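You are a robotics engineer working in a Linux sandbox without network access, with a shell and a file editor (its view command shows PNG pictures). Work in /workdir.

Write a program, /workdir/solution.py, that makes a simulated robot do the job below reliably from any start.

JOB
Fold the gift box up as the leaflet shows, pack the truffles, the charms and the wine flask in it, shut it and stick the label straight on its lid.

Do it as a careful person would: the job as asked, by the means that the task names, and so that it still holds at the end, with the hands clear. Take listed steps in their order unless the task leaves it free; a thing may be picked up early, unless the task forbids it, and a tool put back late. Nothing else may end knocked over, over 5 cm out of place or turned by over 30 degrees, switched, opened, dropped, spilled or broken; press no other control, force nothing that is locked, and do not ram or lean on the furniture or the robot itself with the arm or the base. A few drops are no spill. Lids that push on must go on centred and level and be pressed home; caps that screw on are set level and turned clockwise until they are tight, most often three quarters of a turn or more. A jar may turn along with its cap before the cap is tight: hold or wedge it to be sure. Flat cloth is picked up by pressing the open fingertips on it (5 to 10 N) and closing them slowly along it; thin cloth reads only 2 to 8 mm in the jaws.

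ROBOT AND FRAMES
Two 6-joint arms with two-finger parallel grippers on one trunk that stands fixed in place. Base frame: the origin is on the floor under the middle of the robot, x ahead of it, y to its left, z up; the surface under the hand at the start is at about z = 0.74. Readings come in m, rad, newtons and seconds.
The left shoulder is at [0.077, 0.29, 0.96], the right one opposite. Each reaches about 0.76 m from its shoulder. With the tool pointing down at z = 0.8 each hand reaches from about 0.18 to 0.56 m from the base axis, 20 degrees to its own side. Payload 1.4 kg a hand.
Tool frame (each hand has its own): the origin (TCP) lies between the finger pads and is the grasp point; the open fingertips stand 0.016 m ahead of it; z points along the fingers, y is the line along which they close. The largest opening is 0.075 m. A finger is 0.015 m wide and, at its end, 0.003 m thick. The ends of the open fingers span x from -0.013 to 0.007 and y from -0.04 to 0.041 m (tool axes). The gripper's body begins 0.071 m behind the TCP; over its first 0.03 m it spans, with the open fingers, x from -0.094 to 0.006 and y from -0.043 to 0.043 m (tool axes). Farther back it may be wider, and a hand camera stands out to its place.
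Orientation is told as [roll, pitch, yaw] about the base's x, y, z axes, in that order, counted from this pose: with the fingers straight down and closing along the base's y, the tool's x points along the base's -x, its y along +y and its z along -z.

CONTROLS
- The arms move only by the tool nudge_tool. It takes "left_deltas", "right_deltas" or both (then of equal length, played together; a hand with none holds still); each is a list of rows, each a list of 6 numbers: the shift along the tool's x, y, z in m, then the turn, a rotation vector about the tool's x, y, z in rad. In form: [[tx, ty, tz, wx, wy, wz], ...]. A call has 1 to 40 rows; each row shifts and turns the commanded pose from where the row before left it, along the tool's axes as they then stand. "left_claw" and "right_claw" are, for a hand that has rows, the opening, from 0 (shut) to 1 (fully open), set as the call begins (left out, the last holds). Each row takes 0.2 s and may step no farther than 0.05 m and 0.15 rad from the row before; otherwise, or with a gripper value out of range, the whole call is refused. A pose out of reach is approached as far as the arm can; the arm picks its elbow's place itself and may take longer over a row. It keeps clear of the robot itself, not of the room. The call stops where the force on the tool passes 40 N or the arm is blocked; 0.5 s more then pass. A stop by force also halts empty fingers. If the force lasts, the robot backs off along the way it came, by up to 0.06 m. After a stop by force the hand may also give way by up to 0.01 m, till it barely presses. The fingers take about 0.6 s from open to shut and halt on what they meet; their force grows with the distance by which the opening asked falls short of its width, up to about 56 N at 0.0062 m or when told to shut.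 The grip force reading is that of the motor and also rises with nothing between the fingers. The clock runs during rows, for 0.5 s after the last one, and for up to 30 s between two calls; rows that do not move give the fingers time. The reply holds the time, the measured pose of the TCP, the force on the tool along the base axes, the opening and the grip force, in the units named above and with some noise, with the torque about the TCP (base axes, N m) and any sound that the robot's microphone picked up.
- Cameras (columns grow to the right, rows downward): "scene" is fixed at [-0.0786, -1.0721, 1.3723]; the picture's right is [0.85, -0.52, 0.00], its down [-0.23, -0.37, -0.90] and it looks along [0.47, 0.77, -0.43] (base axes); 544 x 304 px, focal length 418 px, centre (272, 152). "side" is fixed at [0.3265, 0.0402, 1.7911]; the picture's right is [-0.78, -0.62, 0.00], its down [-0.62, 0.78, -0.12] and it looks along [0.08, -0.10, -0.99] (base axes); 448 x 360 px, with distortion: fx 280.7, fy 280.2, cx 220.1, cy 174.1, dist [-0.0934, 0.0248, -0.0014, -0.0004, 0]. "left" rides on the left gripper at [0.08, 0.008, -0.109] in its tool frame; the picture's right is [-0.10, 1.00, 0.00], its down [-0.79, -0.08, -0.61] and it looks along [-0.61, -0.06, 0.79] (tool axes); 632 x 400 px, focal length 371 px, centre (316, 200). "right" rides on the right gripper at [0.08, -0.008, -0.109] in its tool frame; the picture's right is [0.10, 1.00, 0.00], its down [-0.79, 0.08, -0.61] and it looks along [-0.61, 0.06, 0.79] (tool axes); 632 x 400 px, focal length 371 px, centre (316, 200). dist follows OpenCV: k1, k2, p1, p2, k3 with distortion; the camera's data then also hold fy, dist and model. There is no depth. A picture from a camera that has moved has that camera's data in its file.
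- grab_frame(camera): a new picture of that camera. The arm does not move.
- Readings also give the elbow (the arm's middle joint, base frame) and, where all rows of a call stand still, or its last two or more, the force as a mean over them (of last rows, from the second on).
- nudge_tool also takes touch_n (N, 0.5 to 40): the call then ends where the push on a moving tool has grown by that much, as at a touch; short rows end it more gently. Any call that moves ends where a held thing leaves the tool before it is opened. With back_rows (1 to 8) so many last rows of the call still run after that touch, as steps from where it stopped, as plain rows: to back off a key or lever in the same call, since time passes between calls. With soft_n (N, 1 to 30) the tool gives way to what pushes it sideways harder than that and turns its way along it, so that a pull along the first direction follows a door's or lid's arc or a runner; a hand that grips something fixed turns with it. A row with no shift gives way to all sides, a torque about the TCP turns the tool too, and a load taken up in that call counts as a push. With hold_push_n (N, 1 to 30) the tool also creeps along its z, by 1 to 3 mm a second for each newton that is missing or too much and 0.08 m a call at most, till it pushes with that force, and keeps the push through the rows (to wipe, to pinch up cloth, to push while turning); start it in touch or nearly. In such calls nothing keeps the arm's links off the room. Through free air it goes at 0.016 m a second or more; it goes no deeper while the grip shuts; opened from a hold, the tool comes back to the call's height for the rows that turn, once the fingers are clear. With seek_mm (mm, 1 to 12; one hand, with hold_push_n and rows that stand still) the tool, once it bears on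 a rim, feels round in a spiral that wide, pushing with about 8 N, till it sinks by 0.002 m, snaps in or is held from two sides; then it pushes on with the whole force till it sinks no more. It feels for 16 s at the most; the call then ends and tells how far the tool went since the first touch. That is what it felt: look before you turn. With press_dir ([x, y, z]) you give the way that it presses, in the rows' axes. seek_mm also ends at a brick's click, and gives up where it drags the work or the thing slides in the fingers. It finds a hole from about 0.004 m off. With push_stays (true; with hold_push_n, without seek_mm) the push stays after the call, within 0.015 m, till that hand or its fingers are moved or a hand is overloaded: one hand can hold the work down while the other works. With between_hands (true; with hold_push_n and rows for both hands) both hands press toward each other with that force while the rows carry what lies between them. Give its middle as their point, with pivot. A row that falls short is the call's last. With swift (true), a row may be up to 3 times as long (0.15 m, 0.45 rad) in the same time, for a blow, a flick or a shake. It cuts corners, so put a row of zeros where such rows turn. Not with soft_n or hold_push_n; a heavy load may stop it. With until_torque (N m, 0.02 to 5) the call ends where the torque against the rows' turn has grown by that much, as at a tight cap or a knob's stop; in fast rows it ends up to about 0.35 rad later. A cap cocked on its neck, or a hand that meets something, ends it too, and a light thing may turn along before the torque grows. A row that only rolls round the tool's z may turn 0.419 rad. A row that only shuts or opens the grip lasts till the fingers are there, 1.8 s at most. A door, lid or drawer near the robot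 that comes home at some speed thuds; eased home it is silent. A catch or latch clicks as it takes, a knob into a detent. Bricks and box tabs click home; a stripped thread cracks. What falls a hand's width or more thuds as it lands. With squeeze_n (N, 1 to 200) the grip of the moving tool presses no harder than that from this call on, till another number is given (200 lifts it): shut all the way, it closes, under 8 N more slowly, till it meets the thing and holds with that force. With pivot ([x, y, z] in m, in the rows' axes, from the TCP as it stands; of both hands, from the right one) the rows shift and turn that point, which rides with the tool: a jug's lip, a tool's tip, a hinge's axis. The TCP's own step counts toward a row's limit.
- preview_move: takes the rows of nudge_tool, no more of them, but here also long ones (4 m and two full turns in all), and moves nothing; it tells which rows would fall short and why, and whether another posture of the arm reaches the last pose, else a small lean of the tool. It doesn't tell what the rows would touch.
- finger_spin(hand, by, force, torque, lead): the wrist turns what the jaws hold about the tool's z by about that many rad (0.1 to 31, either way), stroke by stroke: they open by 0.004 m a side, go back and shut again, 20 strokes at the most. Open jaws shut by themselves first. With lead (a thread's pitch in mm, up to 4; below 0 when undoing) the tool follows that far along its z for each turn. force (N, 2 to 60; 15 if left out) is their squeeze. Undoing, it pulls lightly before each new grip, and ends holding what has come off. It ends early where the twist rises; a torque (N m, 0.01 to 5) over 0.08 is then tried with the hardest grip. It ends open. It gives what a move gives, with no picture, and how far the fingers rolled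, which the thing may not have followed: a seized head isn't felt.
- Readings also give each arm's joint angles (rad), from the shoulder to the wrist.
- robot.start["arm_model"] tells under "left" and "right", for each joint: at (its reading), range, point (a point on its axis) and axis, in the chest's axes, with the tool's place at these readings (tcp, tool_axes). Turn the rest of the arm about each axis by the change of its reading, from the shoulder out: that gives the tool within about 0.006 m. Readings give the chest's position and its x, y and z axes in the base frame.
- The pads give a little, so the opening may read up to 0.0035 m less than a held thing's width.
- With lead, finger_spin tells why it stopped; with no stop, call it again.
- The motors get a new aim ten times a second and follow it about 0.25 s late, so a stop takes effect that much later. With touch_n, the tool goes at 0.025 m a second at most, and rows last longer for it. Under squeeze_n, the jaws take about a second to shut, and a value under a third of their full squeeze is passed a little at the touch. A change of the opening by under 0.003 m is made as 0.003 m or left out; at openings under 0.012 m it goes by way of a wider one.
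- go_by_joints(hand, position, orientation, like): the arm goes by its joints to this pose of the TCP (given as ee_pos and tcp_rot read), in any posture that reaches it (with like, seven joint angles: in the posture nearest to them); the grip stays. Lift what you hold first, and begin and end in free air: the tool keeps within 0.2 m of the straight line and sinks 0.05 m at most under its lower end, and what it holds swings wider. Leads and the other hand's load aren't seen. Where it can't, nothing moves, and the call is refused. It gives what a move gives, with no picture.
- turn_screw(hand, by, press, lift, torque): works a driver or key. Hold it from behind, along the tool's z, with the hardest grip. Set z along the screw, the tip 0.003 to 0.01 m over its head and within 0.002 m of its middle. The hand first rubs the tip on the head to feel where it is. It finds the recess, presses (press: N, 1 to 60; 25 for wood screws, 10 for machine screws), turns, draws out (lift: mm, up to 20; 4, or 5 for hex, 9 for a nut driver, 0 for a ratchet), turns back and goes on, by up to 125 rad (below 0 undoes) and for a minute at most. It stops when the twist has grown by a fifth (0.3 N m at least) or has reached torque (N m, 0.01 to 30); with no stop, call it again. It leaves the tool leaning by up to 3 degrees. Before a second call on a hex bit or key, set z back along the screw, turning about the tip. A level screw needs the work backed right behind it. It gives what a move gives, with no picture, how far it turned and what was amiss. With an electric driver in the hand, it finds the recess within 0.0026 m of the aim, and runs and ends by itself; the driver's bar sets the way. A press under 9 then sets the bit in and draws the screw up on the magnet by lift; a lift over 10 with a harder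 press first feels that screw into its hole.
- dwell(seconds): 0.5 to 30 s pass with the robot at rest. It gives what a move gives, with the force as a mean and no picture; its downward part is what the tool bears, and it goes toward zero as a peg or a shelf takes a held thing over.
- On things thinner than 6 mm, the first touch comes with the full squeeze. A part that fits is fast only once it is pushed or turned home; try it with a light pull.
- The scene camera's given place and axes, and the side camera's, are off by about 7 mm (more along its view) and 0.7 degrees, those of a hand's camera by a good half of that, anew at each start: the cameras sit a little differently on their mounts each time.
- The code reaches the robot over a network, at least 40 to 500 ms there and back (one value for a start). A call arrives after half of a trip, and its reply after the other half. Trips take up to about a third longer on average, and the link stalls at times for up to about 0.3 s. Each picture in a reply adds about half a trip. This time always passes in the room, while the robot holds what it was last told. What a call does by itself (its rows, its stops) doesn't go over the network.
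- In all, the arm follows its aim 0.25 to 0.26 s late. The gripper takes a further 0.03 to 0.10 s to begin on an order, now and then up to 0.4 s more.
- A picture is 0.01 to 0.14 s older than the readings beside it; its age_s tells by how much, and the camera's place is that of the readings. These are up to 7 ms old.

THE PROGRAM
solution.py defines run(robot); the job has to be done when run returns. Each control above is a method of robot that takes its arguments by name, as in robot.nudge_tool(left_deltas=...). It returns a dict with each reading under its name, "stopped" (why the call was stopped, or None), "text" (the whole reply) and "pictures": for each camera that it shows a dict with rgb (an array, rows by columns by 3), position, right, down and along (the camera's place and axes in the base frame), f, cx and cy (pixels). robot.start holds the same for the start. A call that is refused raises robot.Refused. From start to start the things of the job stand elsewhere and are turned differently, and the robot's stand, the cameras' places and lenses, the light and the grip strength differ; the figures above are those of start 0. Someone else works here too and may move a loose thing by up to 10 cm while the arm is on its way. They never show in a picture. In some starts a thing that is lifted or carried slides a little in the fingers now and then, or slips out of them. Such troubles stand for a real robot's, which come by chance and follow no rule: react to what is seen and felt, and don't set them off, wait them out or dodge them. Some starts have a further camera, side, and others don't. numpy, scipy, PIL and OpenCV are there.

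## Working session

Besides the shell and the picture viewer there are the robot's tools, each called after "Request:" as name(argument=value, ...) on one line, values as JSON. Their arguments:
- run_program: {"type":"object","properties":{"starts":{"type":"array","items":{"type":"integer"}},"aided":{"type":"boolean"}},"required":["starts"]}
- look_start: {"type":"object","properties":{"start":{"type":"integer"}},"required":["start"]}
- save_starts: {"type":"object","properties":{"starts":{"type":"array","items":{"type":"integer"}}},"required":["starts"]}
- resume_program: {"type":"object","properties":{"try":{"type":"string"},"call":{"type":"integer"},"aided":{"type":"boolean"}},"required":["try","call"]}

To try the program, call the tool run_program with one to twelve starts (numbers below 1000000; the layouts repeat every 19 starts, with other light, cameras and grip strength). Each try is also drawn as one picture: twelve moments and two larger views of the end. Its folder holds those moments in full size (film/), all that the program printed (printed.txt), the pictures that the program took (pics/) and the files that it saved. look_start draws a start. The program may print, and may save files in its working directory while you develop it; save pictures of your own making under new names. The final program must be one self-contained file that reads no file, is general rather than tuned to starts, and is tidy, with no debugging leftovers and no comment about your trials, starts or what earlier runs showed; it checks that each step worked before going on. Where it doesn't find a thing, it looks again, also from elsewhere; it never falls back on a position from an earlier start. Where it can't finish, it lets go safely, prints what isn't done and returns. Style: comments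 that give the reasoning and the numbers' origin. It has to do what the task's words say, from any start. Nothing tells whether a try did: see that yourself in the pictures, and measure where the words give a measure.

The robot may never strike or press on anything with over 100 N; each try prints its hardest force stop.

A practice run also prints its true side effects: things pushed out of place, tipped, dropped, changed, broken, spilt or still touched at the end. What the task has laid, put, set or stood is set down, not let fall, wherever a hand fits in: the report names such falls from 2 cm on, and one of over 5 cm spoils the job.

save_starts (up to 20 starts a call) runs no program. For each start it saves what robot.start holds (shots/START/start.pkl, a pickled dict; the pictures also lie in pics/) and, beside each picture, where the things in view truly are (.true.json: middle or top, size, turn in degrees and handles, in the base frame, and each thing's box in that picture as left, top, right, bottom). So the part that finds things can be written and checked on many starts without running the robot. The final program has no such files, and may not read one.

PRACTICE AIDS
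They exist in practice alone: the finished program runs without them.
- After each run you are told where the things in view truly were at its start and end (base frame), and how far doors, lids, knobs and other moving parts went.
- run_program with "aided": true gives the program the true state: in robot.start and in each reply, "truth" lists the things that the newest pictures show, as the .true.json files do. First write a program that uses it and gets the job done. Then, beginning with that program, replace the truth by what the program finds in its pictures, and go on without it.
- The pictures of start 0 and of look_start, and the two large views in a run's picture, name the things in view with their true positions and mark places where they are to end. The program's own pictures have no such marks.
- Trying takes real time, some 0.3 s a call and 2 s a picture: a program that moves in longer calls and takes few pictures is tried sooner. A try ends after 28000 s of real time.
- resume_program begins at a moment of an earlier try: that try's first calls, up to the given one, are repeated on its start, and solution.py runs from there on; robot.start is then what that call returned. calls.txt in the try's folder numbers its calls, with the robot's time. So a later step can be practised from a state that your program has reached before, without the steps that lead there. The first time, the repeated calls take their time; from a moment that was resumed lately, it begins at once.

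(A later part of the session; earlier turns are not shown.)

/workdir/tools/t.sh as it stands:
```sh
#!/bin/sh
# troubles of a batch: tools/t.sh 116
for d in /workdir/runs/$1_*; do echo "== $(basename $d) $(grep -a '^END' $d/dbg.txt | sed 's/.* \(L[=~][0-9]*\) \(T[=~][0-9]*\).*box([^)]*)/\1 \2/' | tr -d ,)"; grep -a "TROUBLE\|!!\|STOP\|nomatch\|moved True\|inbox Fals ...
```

```bash
cd /workdir && tools/t.sh 142 2>&1 | head -80
```

```text
== 142_start250 L~92 T~88 c[-1 1 28 0 0] l[-1 -20 72 -1 2] t[0 6 11 0 0] w[-1 9 46 0 0]
   !! stopped in row 10 (left hand): the held thing left the tool
   !! stopped in row 6 (left hand): the held thing left the tool
== 142_start251 L=91 T=88 c[-1 -1 28 -1 0] l[-6 -19 72 -1 2] t[1 4 11 0 0] w[0 0 46 1 0]
== 142_start252 L~92 T~88 c[-3 3 28 0 0] l[4 -20 72 -1 2] t[-2 4 11 0 0] w[-4 9 46 0 0]
   !! stopped in row 3 (left hand):  42 N 
   !! stopped in row 5 (left hand):  41 N 
   !! heard: click, click stopped in row 4 (left hand):  42 N 
== 142_start253 L=92 T~88 c[-1 3 28 0 0] l[-1 -21 72 -1 2] t[-2 8 11 0 0] w[1 0 46 -1 0]
== 142_start254 L~91 T~88 c[1 0 28 0 0] l[-2 -20 72 0 2] t[2 6 11 0 0] w[-1 2 46 0 0]
== 142_start257 L~91 T~88 c[3 -1 28 1 0] l[-6 -23 72 -1 2] t[0 8 11 0 0] w[1 1 46 0 0]
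   !! stopped in row 6 (left hand): the held thing left the tool
== 142_start259 
   FF c261 pack_item L [-6  1 30]
610 c251 pack_item truffles  TROUBLE it isn't in the jaws | box(361 -30 y26 t0)
638 c265 pack_item truffles  TROUBLE it isn't in the jaws | box(361 -30 y26 t0)
   FF c289 pack_item L [-6  0 30]
665 c279 pack_item truffles  TROUBLE it isn't in the jaws | box(361 -30 y26 t0)
   FF c303 pack_item L [-6  0 32]
   !! stopped in row 1 (left hand):  40 N 
   FF c305 pack_item L [-6 -1 30]
694 c293 pack_item truffles  TROUBLE it isn't in the jaws | box(361 -30 y26 t0)
STOP packing the goods packing the truffles: it isn't in the jaws
== 142_start260 L~92 T~88 c[2 0 28 0 0] l[5 -21 72 -1 2] t[3 5 11 0 0] w[1 3 46 1 0]
   !! stopped in row 5 (left hand): the held thing left the tool
688 c291 pack_item wine flask  TROUBLE it isn't in the jaws | box(361 0 y27 t0)
== 142_start261 L~92 T~88 c[1 -1 28 -1 0] l[-2 -22 72 0 2] t[0 4 11 -1 0] w[-2 -1 46 -1 0]
   !! stopped in row 6 (left hand): the held thing left the tool
== 142_start263 L~92 T~88 c[-4 -1 28 -1 0] l[0 -18 72 0 2] t[-4 4 11 -1 0] w[-5 3 46 -1 0]
   !! stopped in row 10 (left hand): the held thing left the tool
   !! stopped in row 6 (left hand): the held thing left the tool
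```

```bash
cd /workdir && ls && wc -l src/*.py && cat src/f_pack.py
```

```text
__pycache__
dev
old
pics
runs
shots
solution.py
src
start0
tools
v
   217 src/a_geom.py
   271 src/b_arm.py
   414 src/c_vision.py
   336 src/d_worker.py
   544 src/e_fold.py
   458 src/f_pack.py
    12 src/g_run.py
   135 src/x_dev.py
  2387 total


# ---------------------------------------------------------------- packing, shutting, labelling

LID_TOP = 71.5
LABEL_PLACE = pose(None, (-1, -18, LID_TOP))     # on the leaflet it lies right of the lid's middle
LABEL_ON_FEEDER = pose(None, (-43, 0, 75))      # it overhangs toward the robot
# Leaning toward its shoulder, the left hand reaches the box farther from the tray.
LEAN = expm([np.radians(-12), 0, 0])
PACKING = LEAN @ attitude(-90)
# The way from the tray into the box leads round the lid's wing, and high over the wall.
PACK_ROUTE = [Way(PACKING, p, step=30)
              for p in ((10, 215, 130), (-25, 165, 130), (-15, 60, 130), (-3, 0, 130))]


def on_tuck(lid, tuck):
    """The motions of the tuck flap and of the lid, from their flat places."""
    poses = panel_poses({"back": 89, "lid": lid, "tuck": tuck})
    return poses["tuck"], poses["lid"]


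def label_ways(R):
    """The outermost of the waypoints by which the label is peeled off or laid on."""
    return [Way(R, p) for p in ((-66, 0, 40), (-52, 0, 0), (-22, 0, 0), (10, 0, 90))]


class Job(Folder):
    """Packs, shuts and labels the folded box."""

    def __init__(self, robot):
        super().__init__(robot)
        self.goods = make_goods()
        self.label = Thing.block((80, 70), white, (0, 0.2))
        self.stack = 3.0                # height of the floor, or of the goods on it

    # ------------------------------------------------------------ the goods

    def item_grip(self, item):
        """The frame in which to take one of the goods, either way round, and the grip in it."""
        first = 180 * (abs(yaw_of(item.frame)) > 90)
        for turn, lean in itertools.product((0, 180), (0, 6, 12, 18, 25, -6, -12)):
            # Leaning across the item, the jaws turn it square to them as they shut.
            grip = Way(attitude(-90, -lean * cosd(turn)), (0, 0, 8), step=10)
            frame = item.frame @ pose(turn_z(first + turn))
            ways = [grip.but((0, 0, z), R=R) for z in (0, 100) for R in (grip.R, LEAN @ grip.R)]
            if self.arm[LEFT].reaches(ways, frame):
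                return frame, grip
        raise Trouble("it is out of reach")

    def shows(self, view, item, span=24, turn=6, least=0.33):
        """Whether one of the goods is in the view close to its frame, which is then set."""
        for mark in item.marks:
            mark.frame = item.frame
            stands_out = mark.search([view], span, turn, 2, 2)
            on_edge = mark.fit([view], (8, 6), reaches=(6, 4, 3))
            outlined = mark.edges(view, 4)[4].sum() / len(mark.rim["body"])
            if stands_out * on_edge > least and outlined > 0.45:
                item.frame = mark.frame
                return True
        return False

    def find_neck(self, view, flask):
        """The flask's label looks the same either way round; the gilt neck tells which way it lies."""
        neck = Thing({"neck": flask.panels["neck"]}, amber, (14, 14))

        def contrast(frame):
            neck.frame = frame
            return neck.search([view], 3, 0, 3)

        about_label = pose(turn_z(180), 2 * flask.marks[0].outline["body"].mean(0))
        flask.frame = max(flask.frame, flask.frame @ about_label, key=contrast)

    def spot_item(self, item, span, turn):
        """Whether the left camera shows one of the goods within `span` of its frame."""
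        view, start, beyond = self.glance(LEFT), item.frame, self.tray.frame[1, 3] + 160
        view.hide(self.box.hulls() + [corners((0, 200), (-900, 900), (TABLE_Z, 850)),
                                      corners((0, 900), (beyond, 900), [TABLE_Z])], 5)
        for _ in range(4 if span > 100 else 1):
            item.frame = start
            item.search([view], span, turn, 6, 10, 0.7)
            if self.shows(view, item):
                if "neck" in item.panels:
                    self.find_neck(view, item)
                return True
            view.hide(item.hulls(), 0)      # that was something else of the same colour
        return False

    def find_item(self, item):
        """Finds one of the goods, on the tray or off it, and ends with the open hand over it."""
        tray, yaw = self.tray.frame[:3, 3], (yaw_of(self.tray.frame) + 90) % 180 - 90
        between = (tray + self.box.frame[:3, 3]) / 2
        for centre, turn in ((tray, yaw - 90), (tray - (0, 40, 0), yaw - 80), (between, -90),
                             (tray, -10), (tray + (110, 0, 0), -10)):
            self.aim(LEFT, attitude(turn), centre, 350, 0)
            item.frame = planar(*centre[:2], 0)
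            if not self.spot_item(item, 222, 180):
                continue
            # The second look comes as late as it can, in case someone has moved the thing.
            for height in (95, 50):
                X, Y, _ = apply(inv(self.tray.frame), item.frame[:3, 3])
                item.frame[2, 3] = TABLE_Z - 4.5 * (abs(X) > 135 or abs(Y) > 75)
                frame, grip = self.item_grip(item)
                self.settle(LEFT, grip.but((0, 0.35 * height, height), step=40), frame, OPENING)
                if not self.spot_item(item, 18, 10):
                    break
            else:
                return self.item_grip(item)
        raise Trouble("it isn't found")

    def check_grip(self):
        if not 38 < self.arm[LEFT].width < 56:      # the goods are 46 to 50 mm wide
            raise Trouble("it isn't in the jaws")

    def lies_in_box(self, item, turned, Y):
        """It is dim in there, so less contrast has to do. A second look gets round a glare."""
        for spot in ((-13, 35, 115), (-22, 10, 125)):
            self.settle(LEFT, Way(PACKING, spot, step=20), self.box.frame, OPENING)
            item.frame = self.box.frame @ pose(turn_z(turned), (0, Y, self.stack - 5))
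            view = self.glance(LEFT)
            if self.shows(view, item, least=0.2) or self.shows(view, item, 36, 30, 0.2):
                return True
        return False

    def put_back(self, route, frame, grip):
        """Takes the hand back along the route, and what it may still hold to where that lay."""
        way = self.arm[LEFT].way
        self.go(LEFT, [way.but((0, 0, max(0, TABLE_Z + 110 - way.p[2])), step=15)], frame=BASE)
        behind = [w for w in route[::-1] if w.p[1] > apply(inv(self.box.frame), way.p)[1]]
        if behind:
            self.go(LEFT, behind)
        if self.arm[LEFT].width > 20:
            lifted, low = grip.but((0, 0, 95), step=25), grip.but((0, 0, 3), step=5)
            self.go(LEFT, [lifted, grip.but((0, 0, 30), step=20), low], frame=frame)
            self.go(LEFT, [low.but(rest=3), lifted], OPENING, frame)
        self.go(LEFT, route[:-3] + route[-3:-2], OPENING, squeeze_n=200)

    def pack_item(self, name, Y):
        """Lays one of the goods on those that are in the box, lengthwise, with its middle at Y."""
        item = self.goods[name]
        self.look(LEFT, {"lid": 3})
        frame, grip = self.find_item(item)
        grip = grip.but(R=LEAN @ grip.R)
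        turned = yaw_of(inv(frame) @ item.frame)
        if "neck" in item.panels:       # it is gripped by its body, 11 mm off its middle
            Y -= 11 * cosd(turned)
        X, side, _ = apply(inv(self.box.frame), frame[:3, 3])
        route = ([Way(PACKING, (X, 215, 120), step=30)] if X > 10 and side < 215 else []) + PACK_ROUTE
        laid = Way(PACKING, (0, Y, self.stack + 2.5), step=4)
        above = laid.but((-4, 0, 98 - self.stack), step=25)
        self.go(LEFT, [grip.but((0, 0, 28), step=20), grip.but(rest=1)], frame=frame)
        self.go(LEFT, [grip.but(rest=5)], 0, frame, squeeze_n=30)
        try:
            self.check_grip()
            self.go(LEFT, [grip.but((0, 0, 12), step=6), grip.but((0, 0, 95), step=25)], frame=frame)
            self.check_grip()
            self.go(LEFT, route[:-3] + [route[-3].but(rest=3)])
            self.check_grip()
            if self.has_moved([self.view(None)]):
                raise Trouble("the box has been moved")
            self.go(LEFT, [route[-2], above.but(rest=3)])
            set_down = self.arm[LEFT].width > 20        # else it has slipped out, maybe into the box
            if set_down:
                self.go(LEFT, [laid.but((0, 0, 10), step=20), laid.but(force=(0, 0, -3), rest=1)])
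                self.go(LEFT, [laid.but(rest=3), above.but((4, 0, 0), step=20)], 57, squeeze_n=200)
        except Trouble:
            self.put_back(route, frame, grip)
            raise
        inside = self.lies_in_box(item, turned, Y)
        self.go(LEFT, route[-2:-4:-1], squeeze_n=200)
        # What was set down between the walls is inside, seen or not, unless the box has been moved.
        if not inside and (not set_down or self.has_moved([self.view(None)])):
            raise Trouble("it isn't in the box")
        self.stack += item.heights[1] - 4

    def pack(self):
        def work(job):
            job.let_go(LEFT)
            job.go(LEFT, PACK_ROUTE + [PACK_ROUTE[-1].but((0, 0, -125))])

        # Turned to the left, the upright lid is out of the way of the left wrist. Its wing
        # stands 145 mm out, and over the tray the gripper's body reaches 95 mm toward it.
        self.carry(LEFT, (358, min(0, self.tray.frame[1, 3] - 300), 27), work, 5)
        self.let_go(LEFT)
        self.go(LEFT, [Way(wall_grip(LEFT).R, (-62, 90, 105)), Way(attitude(-90), (-62, 130, 105))])
        # The first lies to the left, as the fingers widen to the right; the others leave room
        # for a finger beside the left wall.
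        for name, Y in zip(self.goods, (5, 0, 2)):
            self.attempt("packing the " + name, None, self.pack_item, name, Y, tries=4)

    # ------------------------------------------------------------ the lid

    def fold_wing(self, s):
        """Bends the wing right over: if it rested under 85 degrees, it would land on the wall."""
        wing, lid = ("wing", s), self.box.angles["lid"]
        lever = 46 - 3 * self.retries       # of 61; nearer in, the lid's crease would give first

        def at(angle, yaw, lean_x, lean_y, push=0.0, gap=4):
            # The push first swings the lid forward a little.
            angles = {"back": 89, "lid": lid + 2.7 * push * cosd(angle), wing: angle}
            p, normal = on_panel(wing, angles, 188, (82 + lever) * s, gap)
            R = attitude(yaw * s, lean_x, lean_y * s)
            # Slowly, or the wrist's lag would swing the fingertip off the wing's end.
            return Way(R, p, force=push * 48 / lever * normal, step=3)

        beside, behind = at(0, 10, -9, 45, gap=16), at(0, 10, -3, 45, gap=16)
        self.go(s, [beside.but((-20, 75 * s, 20), step=40), beside.but((0, 45 * s, 12), step=20),
                    behind.but(step=9, rest=3)], 0)
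        self.go(s, [at(0, 10, -3, 45, 1), at(30, 25, -8, 43, 3), at(60, 42, -15, 40, 3),
                    at(90, 55, -24, 36, 3), at(120, 60, -32, 34, 3), at(148, 60, -38, 34, 3),
                    at(152, 60, -38, 34, 4.2)])
        self.wait(3)
        clear = at(85, 55, -24, 36, gap=14).but(step=6)
        self.go(s, [at(120, 60, -32, 34).but(step=6), clear, clear.but((-20, 60 * s, 20), step=20)])
        # Past 60 degrees it stands red before red, and may be seen as less bent than it is.
        self.check(s, wing, 92, 76 - 8 * self.retries, {"lid": 4}, FACING)

    def fold_tuck(self):
        """Takes the tuck flap from the side and twists it, with the lid drawn back against that."""

        def pinch(lid, tuck, push=0.0):
            T, lid_pose = on_tuck(lid, tuck)
            z, x = np.array([-sind(68), -cosd(68), 0]), np.array([-cosd(68), sind(68), 0])
            return Way(T[:3, :3] @ np.c_[x, np.cross(z, x), z], apply(T, (265, 40, 1.5)),
                       force=-push * lid_pose[:3, 2], step=14)

        lid, tuck = self.box.angles.get("lid", 0), self.box.angles.get("tuck", 0)
        grip = pinch(lid - 2, tuck + 12)
        self.go(LEFT, [grip.but((-50, 90, -20), 50, step=40), grip.but(back=50), grip], 50)
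        self.go(LEFT, [grip.but(rest=3)], 0)
        self.go(LEFT, [pinch(-42 * t, 12 + 82 * t, 4.5) for t in (0.33, 0.67, 1)])
        self.wait(1)
        self.go(LEFT, [pinch(-12, 48)])
        self.go(LEFT, [pinch(-12, 48).but(rest=2), pinch(-16, 48).but(back=52),
                       pinch(-16, 48).but((-50, 100, -30), 52, step=40)], 40)
        self.box.angles["lid"] = -12
        self.check(LEFT, "tuck", 48, 30, {"lid": 6})

    def close_lid(self):
        """One finger keeps the tuck flap in past the front wall; the other brings the lid down."""

        def near(lid, tuck, width, push=0.0, gap=0.0, tilt=0):
            T, R = on_tuck(lid, tuck)[0], expm([0, np.radians(tilt), 0]) @ attitude(-90, 0, 22)
            return Way(R, apply(T, (281.5, 25, -0.5 - gap)), (5.5, -width / 2, 16), push * T[:3, 2], 10)

        def far(lid, tilt, push=0.0, gap=0.0):
            T, R = on_tuck(lid, 0)[1], expm([0, np.radians(tilt), 0]) @ attitude(-90, 0, 22)
            return Way(R, apply(T, (191, 25, -0.5 - gap)), (5.5, 31, 16), (0, 0, -push), 7)

        lid, tuck = self.box.angles["lid"], self.box.angles["tuck"]
        if lid < 55:
            above = near(lid, tuck, 55, gap=30)
            self.go(LEFT, [above.but((-30, 140, 20), step=40), above.but((0, 0, 18), step=40), above,
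                           near(lid, tuck, 55, gap=8)], 55)
            self.go(LEFT, [near(max(lid, l), max(tuck, t), 55, push) for l, t, push in
                           ((-9, 55, 1), (-3, 70, 2), (2, 85, 3), (3, 100, 3.5), (3, 112, 3.5))])
            self.box.angles.update(lid=max(lid, 10), tuck=60)       # where they would spring back to
            for turns in ((5, 15, 30, 45), (55, 62, 68)):
                self.go(LEFT, [near(max(lid, l), 116, 47, tilt=min(0, 31 - l))
                               .but(force=(-0.5, 0, -4.5), rest=2 * (l in (5, 45))) for l in turns], 47)
                if self.arm[LEFT].astray(13):
                    raise Trouble("the lid has caught on something")
        else:
            self.go(LEFT, [far(lid, -15, gap=70).but(step=40), far(lid, -15, gap=8)], 62)
        self.go(LEFT, [far(max(lid, l), tilt, push).but(rest=int(l == 72)) for l, tilt, push in
                       ((70, -15, 4), (72, 0, 5), (78, 3, 5), (84, 3, 6), (89, 3, 7), (91, 3, 10))], 62)
        self.wait(2)
        self.go(LEFT, [far(90, 3, gap=6), far(90, 3, gap=15), far(90, 3, gap=70).but(step=20)])
        self.box.angles.update({"tuck": 90, ("wing", LEFT): 90, ("wing", RIGHT): 90})
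        self.check(LEFT, "lid", 90, 85)

    def shut(self):
        def work(job):
            job.look(RIGHT, {"lid": 3})
            job.attempt("folding a wing", RIGHT, job.fold_wing, RIGHT)
            job.take_front(RIGHT, front_grip(RIGHT, 42, 46, 48), 14)
            job.let_go(LEFT)
            job.go(LEFT, [Way(wall_grip(LEFT).R, (-62, 110, 110))])
            job.look(LEFT, {"lid": 3})
            job.attempt("folding a wing", LEFT, job.fold_wing, LEFT)
            job.attempt("folding the tuck flap", LEFT, job.fold_tuck)
            job.let_go(RIGHT)
            job.park(RIGHT)
            job.look(LEFT, {"lid": 4, "tuck": 6})
            job.attempt("shutting the lid", LEFT, job.close_lid)

        def work_and_label(job):        # the shut box can't be gripped to move it again
            work(job)
            job.go(RIGHT, [way.within(LABEL_PLACE) for way in label_ways(R)])

        self.label.frame = self.feeder.frame @ LABEL_ON_FEEDER
        R = self.label_attitude(0.02)
        self.look(LEFT, {"lid": 3})
        self.go(LEFT, [Way(attitude(-90), (-62, 130, 105)), Way(wall_grip(LEFT).R, (-62, 90, 105))])
        self.take_wall(LEFT, 8, above=16)       # the fingertip stays over the truffles' end
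        self.carry(LEFT, (345, 0, 8), work_and_label, 14)
        work(self)

    # ------------------------------------------------------------ the label

    def find_label(self):
        """Finds it on the feeder. The jaws stay as they are, in case they hold it after all."""
        for k in range(4):
            self.aim(RIGHT, attitude(0), apply(self.feeder.frame, (-20, 0, 75)), 250 + 40 * k, None)
            view = self.view(RIGHT, screened=False)
            self.feeder.search([view, self.view(None, screened=False)], 110, 24)
            self.feeder.fit([view], (15, 8))
            self.label.frame = self.feeder.frame @ LABEL_ON_FEEDER
            self.label.search([view], 15, 16, 3, 4)
            if self.label.fit([view], (6, 4), reaches=(10, 6, 4, 3, 3)) > 0.6:
                return self.adopt(RIGHT, view)
        raise Trouble("the label isn't found")

    def label_attitude(self, box_weight):
        """The flattest attitude in which the right hand can take the label, and lay it."""
        best, frames = np.inf, (self.label.frame, self.box.frame @ LABEL_PLACE)
        for pitch, heading, roll in itertools.product((52, 58, 64), (0, 12, -12, 24, -24), (1, -1)):
            z, x = turn_z(heading)[:, 0], -roll * turn_z(heading)[:, 1]
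            R = expm([0, np.radians(pitch), 0]) @ np.c_[x, np.cross(z, x), z]
            short = [self.arm[RIGHT].shortfall(label_ways(R), frame, 4, 36) for frame in frames]
            cost = short[0] + box_weight * short[1] + (pitch + abs(heading)) / 20
            if cost < best:
                best, choice = cost, R
        return choice

    def peel_label(self, R):
        """Lifts the overhanging end with the lower finger, shuts on it, and peels the label off."""

        def lower(X, z, width):
            return Way(R, (X, 0, z), (0, -np.sign(R[2, 1]) * width / 2, 16), step=4)

        self.go(RIGHT, [Way(R, (-55, 0, 45), rest=SETTLE)], 72, self.label.frame)
        view = self.view(RIGHT, screened=False)
        # Where the feeder glares, only the overhanging third of the outline shows.
        if self.label.fit([view], (3, 2), reaches=(14, 10, 6, 4, 3, 3)) < 0.25:
            raise Trouble("the label has been moved")
        self.adopt(RIGHT, view)
        # The finger rises from well below: coming forward, it would shove the label along by its edge.
        frame, slope = self.label.frame, abs(R[0, 1] / R[2, 1])
        depth = min(15 * slope, 72 * abs(R[2, 1]) - 6)
        self.go(RIGHT, [lower(-50, -depth, 72).but(step=12), lower(-31, -depth, 72).but(step=6, rest=2),
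                        lower(-31, 0, 72).but(rest=2)], frame=frame)
        # Shut on at once, the label would stand on edge between the pads. It bends where it leaves
        # the feeder, at X = -13: the pads have to end up in line with that bend, or above it.
        for width, X, z in ((54, -24, 5), (36, -24, 7), (18, -23, 9)):
            self.go(RIGHT, [lower(X, z, width).but(rest=3), lower(X, z + 2, width - 18).but(rest=1)],
                    width, frame)
        self.go(RIGHT, [lower(-23, 11, 0).but(rest=4)], 0, frame)
        self.go(RIGHT, [Way(R, (z / 2 - 26, 0, z), step=4) for z in (18, 32, 48, 65, 90)], 0, frame)

    def aim_label(self, R):
        """Holds the label over the lid, and gives the frame in which to lay it.

        It may have slid in the jaws. The right camera sees it edge on, but the left one sees
        its far edge and the box together.
        """
        # It droops by 2 degrees, and 11 of its 80 mm are in the jaws.
        tip, pitch = np.array([-6, 0, 82]), expm([0, np.arctan(abs(R[0, 1] / R[2, 1])) + 0.04, 0])
        hanging = pose(pitch, tip + 29 * pitch[:, 0])
        self.go(RIGHT, [Way(R, (0, -100, 95), step=30).within(LABEL_PLACE)])
        for k in range(4):
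            frame = self.box.frame @ LABEL_PLACE
            self.settle(RIGHT, Way(R, tip, step=20), frame)
            self.aim(LEFT, frame[:3, :3] @ attitude(-90 + 8 * k, 0, 25), apply(frame, (35, 40, 0)), 300)
            views = [self.view(LEFT), self.view(None)]
            if self.has_moved(views):
                self.match(views, {}, True)
                continue
            self.match(views, {}, False)
            views[0].doubt, place = (0.5, 0.1), self.box.frame @ LABEL_PLACE
            self.label.frame = place @ hanging
            self.label.search(views[:1], 21, 0, 3)
            if self.label.fit(views[:1], (6, 4), reaches=(10, 6, 4, 3, 3)) > 0.55:
                seen = inv(place) @ self.label.frame
                beyond = apply(seen, (40, 0, 0))[0] - apply(hanging, (40, 0, 0))[0]
                return frame @ pose(turn_z(-0.7 * yaw_of(inv(hanging) @ seen)), (-beyond, 0, 0))
        self.park(LEFT)
        raise Trouble("it isn't in the jaws")

    def lay_label(self, R, frame):
        """Sets the far edge down first, and rolls the label on along the path of peeling.

        A left fingertip then holds it down, or it might stay stuck to the finger that is under it.
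        """
        lower, lean = (0, -np.sign(R[2, 1]) * 7, 16), attitude(-60, 23, 35)     # away from that hand
        pin = Way(lean, (21, 0, LID_TOP + 14), lowest(lean), step=12)
        aside = pin.but((15, 50, 60), step=30)
        rolling = [Way(R, (0.53 * z - 35, 0, z), step=4, rest=1) for z in (50, 44, 34, 20, 10)]
        self.go(RIGHT, [Way(R, (-8, 0, 68), step=6, rest=3)] + rolling, frame=frame)
        with contextlib.suppress(Trouble):      # if the other wrist bars it, the glue has to do
            self.go(LEFT, [aside, pin.but(rest=3)], 0)
            self.touch(LEFT, lean, pin.p[:2], LID_TOP, pin.point, 8)
        self.go(RIGHT, [Way(R, (-35, 0, 4), lower, step=3, rest=2), Way(R, (-60, 0, 6), lower, step=5),
                        Way(R, (-66, 0, 40), lower, step=12)], 14, frame)
        self.go(LEFT, [pin.but(step=5), aside])

    def press_label(self):
        """Dabs the label down all over; rubbing would drag the light box along."""
        R, frame = attitude(45, -15), inv(self.box.frame) @ self.label.frame
        self.go(RIGHT, [Way(R, (0, 0, 25), lowest(R)).within(frame)], 0)
        self.touch(RIGHT, frame[:3, :3] @ R, frame[:2, 3], LID_TOP, lowest(R), 8)
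        for X, Y in itertools.product((0, 28, -32), (0, -24, 24)):
            above = Way(R, (X, Y, 12), lowest(R), step=14).within(frame)
            down = above.but((0, 0, -12), force=(0, 0, -7), step=4, rest=2)
            self.go(RIGHT, [above.but(rest=2), down, above.but(step=5, rest=1)])
        self.go(RIGHT, [Way(R, (-30, -30, 80), lowest(R)).within(frame)])

    def label_on_lid(self):
        """Finds the label on the lid; gives its pose against the place where it belongs."""
        for k in range(3):
            views = self.look(RIGHT, spot=(0, 135 + 10 * k, 200, -90))
            views[0].doubt = (0.5, 0.1)
            place = self.label.frame = self.box.frame @ LABEL_PLACE
            self.label.search(views[:1], 30, 21, 3, 3)
            if self.label.fit(views[:1], (6, 4), reaches=(10, 6, 4, 3, 3)) > 0.6:
                return inv(place) @ self.label.frame
        raise Trouble("it isn't seen on the lid")

    def fetch_label(self, shift_at_box):
        self.find_label()
        R = self.label_attitude(1)
        self.peel_label(R)
        self.arm[RIGHT].correct(shift_at_box - self.arm[RIGHT].shift)
        return R, self.aim_label(R)

    def stick_label(self):
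        self.park(LEFT)
        self.look(RIGHT)
        self.lay_label(*self.attempt("taking the label", None, self.fetch_label, self.arm[RIGHT].shift))
        self.park(LEFT)
        self.label_on_lid()
        self.press_label()
        off = self.label_on_lid()
        shifted, turned = np.linalg.norm(off[:2, 3]), abs(yaw_of(off))
        if shifted > 15 or turned > 6:      # more would strike the eye
            raise Trouble("it lies %.0f mm and %.0f degrees off" % (shifted, turned))

    def prepare(self):
        self.calibrate()
        self.survey()

    def steps(self):
        return [("finding the things", self.prepare),
                ("raising the front and back walls", self.raise_walls),
                ("folding the ears in", self.fold_left_ears),
                ("folding the left side wall", self.fold_left_side),
                ("folding the right side wall", self.fold_right_side),
                ("packing the goods", self.pack),
                ("shutting the box", self.shut),
                ("sticking the label on", self.stick_label)]

    def stand_back(self):
        """Lets go of the box where it stands, and takes both hands away."""
        for s in NAME:
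            try:
                self.withdraw(s)
                self.park(s)
            except (Trouble, self.robot.Refused):
                print("The %s hand could not be taken away." % NAME[s])
```

```bash
cd /workdir && ls runs/142_start259 runs/142_start259/film | head -80; grep -n "" runs/142_start259/dbg.txt | tail -70 | cut -c1-260
```

```text
runs/142_start259:
c101.pkl
c116.pkl
c121.pkl
c128.pkl
c135.pkl
c144.pkl
c149.pkl
c166.pkl
c170.pkl
c175.pkl
c185.pkl
c190.pkl
c197.pkl
c204.pkl
c213.pkl
c217.pkl
c222.pkl
c233.pkl
c242.pkl
c246.pkl
c251.pkl
c265.pkl
c279.pkl
c293.pkl
c33.pkl
c37.pkl
c46.pkl
c67.pkl
c81.pkl
calls.txt
dbg.txt
film
film.png
pics
printed.txt
s1.pkl
s2.pkl
s3.pkl
s4.pkl
s5.pkl
solution.py
view001.pkl
view002.pkl
view003.pkl
view004.pkl
view005.pkl
view006.pkl
view007.pkl
view008.pkl
view009.pkl
view010.pkl
view011.pkl
view012.pkl
view013.pkl
view014.pkl
view015.pkl
view016.pkl
view017.pkl
view018.pkl
view019.pkl
view020.pkl
view021.pkl
view022.pkl
view023.pkl
view024.pkl
view025.pkl
view026.pkl
view027.pkl
view028.pkl
view029.pkl
view030.pkl
view031.pkl
view032.pkl
view033.pkl
view034.pkl
view035.pkl
view036.pkl
view037.pkl
view038.pkl
5:96 c37 make_room L | b=30 box(366 -92 y-29 t0)
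6:    look L v22 q0.97  e(-0.9 -2.5 y-0.5)  sh [-1.3 -0.9  1.8]
7:101 c46 make_room L |  box(366 -92 y-29 t0)
8:    bear [ 0.6 -0.4 21.8] dz -2.7
9:    look R v24 q0.97  e(-1.2 -4.1 y0.3)  sh [-0.2 -1.3  0.9]
10:136 c33 lift_front  | F~71 box(367 -92 y-30 t0)
11:147 c67 carry L   | F=83 box(336 -53 y3 t1)
12:    look R v26 q0.98  e(-1.6 -2.5 y0.5)  sh [-1.7 -0.5  1.2]
13:    look L v28 q0.99  e(-2.0 -3.1 y-0.2)  sh [-0.5 -2.0  0.9]
14:    bear [ 2.2  0.7 21.3] dz -4.0
15:    look L v30 q0.97  e(-2.0 -1.0 y0.5) L-12 sh [-2.2 -1.2 -1.0]
16:214 c81 flip  | B~65 F~89 L~10 box(338 -52 y3 t0)
17:237 c101 overfold_front  | B~56 F=90 L~10 b=61 lfe=-14 rfe=-10 box(338 -50 y3 t2)
18:    look L v32 q0.96  e(-1.4 -1.6 y-0.1) L-11 sh [ 0.4 -1.0 -0.5]
19:246 c101 set_front  | B=59 F=90 L~10 lfe=-14 rfe=-10 box(337 -50 y3 t0)
20:SAVED s2 call 116 t=246
21:254 c116 carry R   | B=61 F=90 L~10 lfe=-14 rfe=-10 box(341 -98 y1 t0)
22:    look L v34 q0.92  e(-2.9 0.3 y-2.1) L-8 sh [ 2.3  1.4 -1.2]
23:    look L v36 q0.95  e(-5.8 -3.0 y-0.7) B-5 lbe+4 L-5 sh [-2.3  2.8  2.2]
24:284 c121 fold_back_ear L  | B~67 F~90 L~10 lbe~74 lfe~-14 rfe~-10 box(340 -98 y1 t0)
25:    look L v38 q0.96  e(-1.0 -4.6 y0.2) lfe-5 lbe+4 L-8 sh [-0.2  0.6  2.5]
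26:305 c128 fold_front_ear L | B~67 F~90 L~10 lbe~74 lfe~84 rfe~-10 box(343 -100 y0 t0)
27:    look L v40 q0.96  e(-0.8 -2.1 y0.3) lo-39 lbe-6 L-8 sh [-0.5 -1.5 -1.6]
28:330 c135 raise_flap L | B~67 F~90 L~10 lbe~84 lfe~86 lo~77 lt~5 rfe~-10 box(340 -101 y0 t0)
29:SAVED s3 call 144 t=330
30:340 c144 carry R   | B=67 F=90 lbe~84 lfe=85 lo~77 lt~5 rfe=-10 box(331 -1 y0 t0)
31:    look L v42 q0.96  e(-1.0 -5.0 y-0.0) lbe-6 sh [-0.1 -0.9  4.4]
32:    look R v44 q0.98  e(-1.0 -6.0 y-0.8) lbe+4 sh [-0.7 -2.5 -1.7]
33:    look L v46 q0.95  e(-1.3 -6.4 y0.2)  sh [-0.1 -1.6  2.2]
34:373 c149 take_lid  | B~86 F~86 L=2 b=86 lbe=79 lfe=84 lo=34 lt=5 rfe~-10 box(331 0 y0 t0)
35:387 c166 roll_wall L | B~86 F=85 L=3 b=86 lbe=90 lfe=90 li=33 lo=90 lt=96 rfe~-10 box(331 0 y0 t0)
36:394 c170 pinch_wall L | B~86 F=86 L=3 b=86 lbe=90 lfe=90 li=82 lo=90 lt=85 rfe~-10 box(331 0 y0 t0)
37:   !! heard: click, click
38:409 c175 lock_wall L | B=87 F=88 L=3 lbe=90 lfe=90 li=98 lo=90 lt=82 rfe~-10 box(332 0 y0 t1)
39:SAVED s4 call 185 t=413
40:425 c185 carry L   | B=87 F=88 lbe=90 lfe=90 li=98 lo=90 lt=82 rfe~-10 box(331 56 y0 t1)
41:    look R v48 q0.98  e(-1.3 -2.9 y-0.2) li-8 lt+8 sh [-1.8 -2.8 -1.9]
42:    look R v50 q0.99  e(-1.7 -1.1 y-0.8) li-8 lt+8 rbe-60 sh [-2.3 -1.5 -3.0]
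43:456 c190 fold_back_ear R  | B~87 F~88 lbe~90 lfe~90 li~98 lo~90 lt~82 rbe~144 rfe~-11 box(334 57 y1 t0)
44:    look R v52 q0.99  e(-0.9 0.2 y-0.1) li-8 lt+7 F-3 rfe-3 sh [-4.0 -3.4  0.6]
45:476 c197 fold_front_ear R | B~88 F~91 lbe~90 lfe~90 li~98 lo~90 lt~83 rbe~82 rfe~81 box(336 61 y1 t0)
46:    look R v54 q0.98  e(-0.7 1.6 y0.3) li-8 lt+7 ro-37 rfe-5 sh [-1.9  1.8 -0.9]
47:502 c204 raise_flap R | B~88 F~89 lbe~90 lfe~90 li~98 lo~90 lt~83 rbe~82 rfe~88 ro~76 box(333 60 y1 t0)
48:517 c213 roll_wall R | B~88 F~89 b=88 lbe=90 lfe=90 li=98 lo=90 lt=83 rbe=90 rfe=90 ri=28 ro=90 rt=100 box(333 60 y1 t0)
49:523 c217 pinch_wall R | B~88 F~89 b=88 lbe=90 lfe=90 li=97 lo=90 lt=83 rbe=90 rfe=90 ri=86 ro=90 rt=82 box(333 60 y1 t0)
50:   !! heard: click, click
51:538 c222 lock_wall R | B~88 F~89 b=88 lbe=90 lfe=90 li=97 lo=90 lt=83 rbe=90 rfe=90 ri=100 ro=90 rt=80 box(333 60 y1 t0)
52:550 c233 seat_wall L | B~88 F=89 b=88 lbe~90 lfe=90 li=86 lo=90 lt=93 rbe=90 rfe=90 ri=100 ro=90 rt=80 box(333 60 y1 t0)
53:568 c242 seat_wall R | B~88 F=89 b=88 lbe=90 lfe=90 li=86 lo=90 lt=95 rbe~90 rfe=90 ri=86 ro=90 rt=94 box(334 62 y1 t1)
54:SAVED s5 call 246 t=570
55:574 c246 carry L   | B=89 F=90 lbe=90 lfe=90 li=87 lo=90 lt=94 rbe~90 rfe~90 ri=86 ro~90 rt~94 box(360 -29 y26 t1)
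56:    look L v56 q1.00  e(-0.8 -3.6 y0.4) li+3 lt-3 rt-4 ri+4 sh [-2.1  0.1 -1.0]
57:    item v60 ffles e(-4.4 -3.1 y-0.6)
58:   FF c261 pack_item L [-6  1 30]
59:610 c251 pack_item truffles  TROUBLE it isn't in the jaws | B~89 F=90 b=90 lbe=90 lfe=90 li=87 lo=90 lt=93 rbe~90 rfe~90 ri~86 ro~90 rt~94 box(361 -30 y26 t0)
60:    look L v61 q1.00  e(-0.9 -3.4 y0.4) li+3 lt-3 rt-4 ri+4 sh [-2.5  0.0 -0.6]
61:    item v65 ffles e(-5.7 -2.5 y-0.8)
62:638 c265 pack_item truffles  TROUBLE it isn't in the jaws | B~89 F=90 b=90 lbe=90 lfe=90 li=87 lo=90 lt=93 rbe~90 rfe~90 ri~86 ro~90 rt~94 box(361 -30 y26 t0)
63:    look L v66 q1.00  e(-0.9 -3.1 y0.4) li+3 lt-3 rt-4 ri+4 sh [-2.6  0.2 -1.0]
64:    settle off 2.9
65:    item v70 ffles e(-5.0 -3.0 y-0.9)
66:   FF c289 pack_item L [-6  0 30]
67:665 c279 pack_item truffles  TROUBLE it isn't in the jaws | B~89 F=90 b=90 lbe=90 lfe=90 li=87 lo=90 lt=93 rbe~90 rfe~90 ri~86 ro~90 rt~94 box(361 -30 y26 t0)
68:    look L v71 q1.00  e(-0.9 -3.2 y0.4) li+3 lt-3 rt-4 ri+4 sh [-2.4  0.2 -0.8]
69:    item v75 ffles e(-5.3 -2.4 y-0.2)
70:   FF c303 pack_item L [-6  0 32]
71:   !! stopped in row 1 (left hand): the force on the tool passed its limit at 40 N (the readings are from after the stop); the commanded pose is now the measured one
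72:   FF c305 pack_item L [-6 -1 30]
73:694 c293 pack_item truffles  TROUBLE it isn't in the jaws | B~89 F=90 b=90 lbe=90 lfe=90 li=87 lo=90 lt=93 rbe~90 rfe~90 ri~86 ro~90 rt~94 box(361 -30 y26 t0)
74:STOP packing the goods packing the truffles: it isn't in the jaws
```

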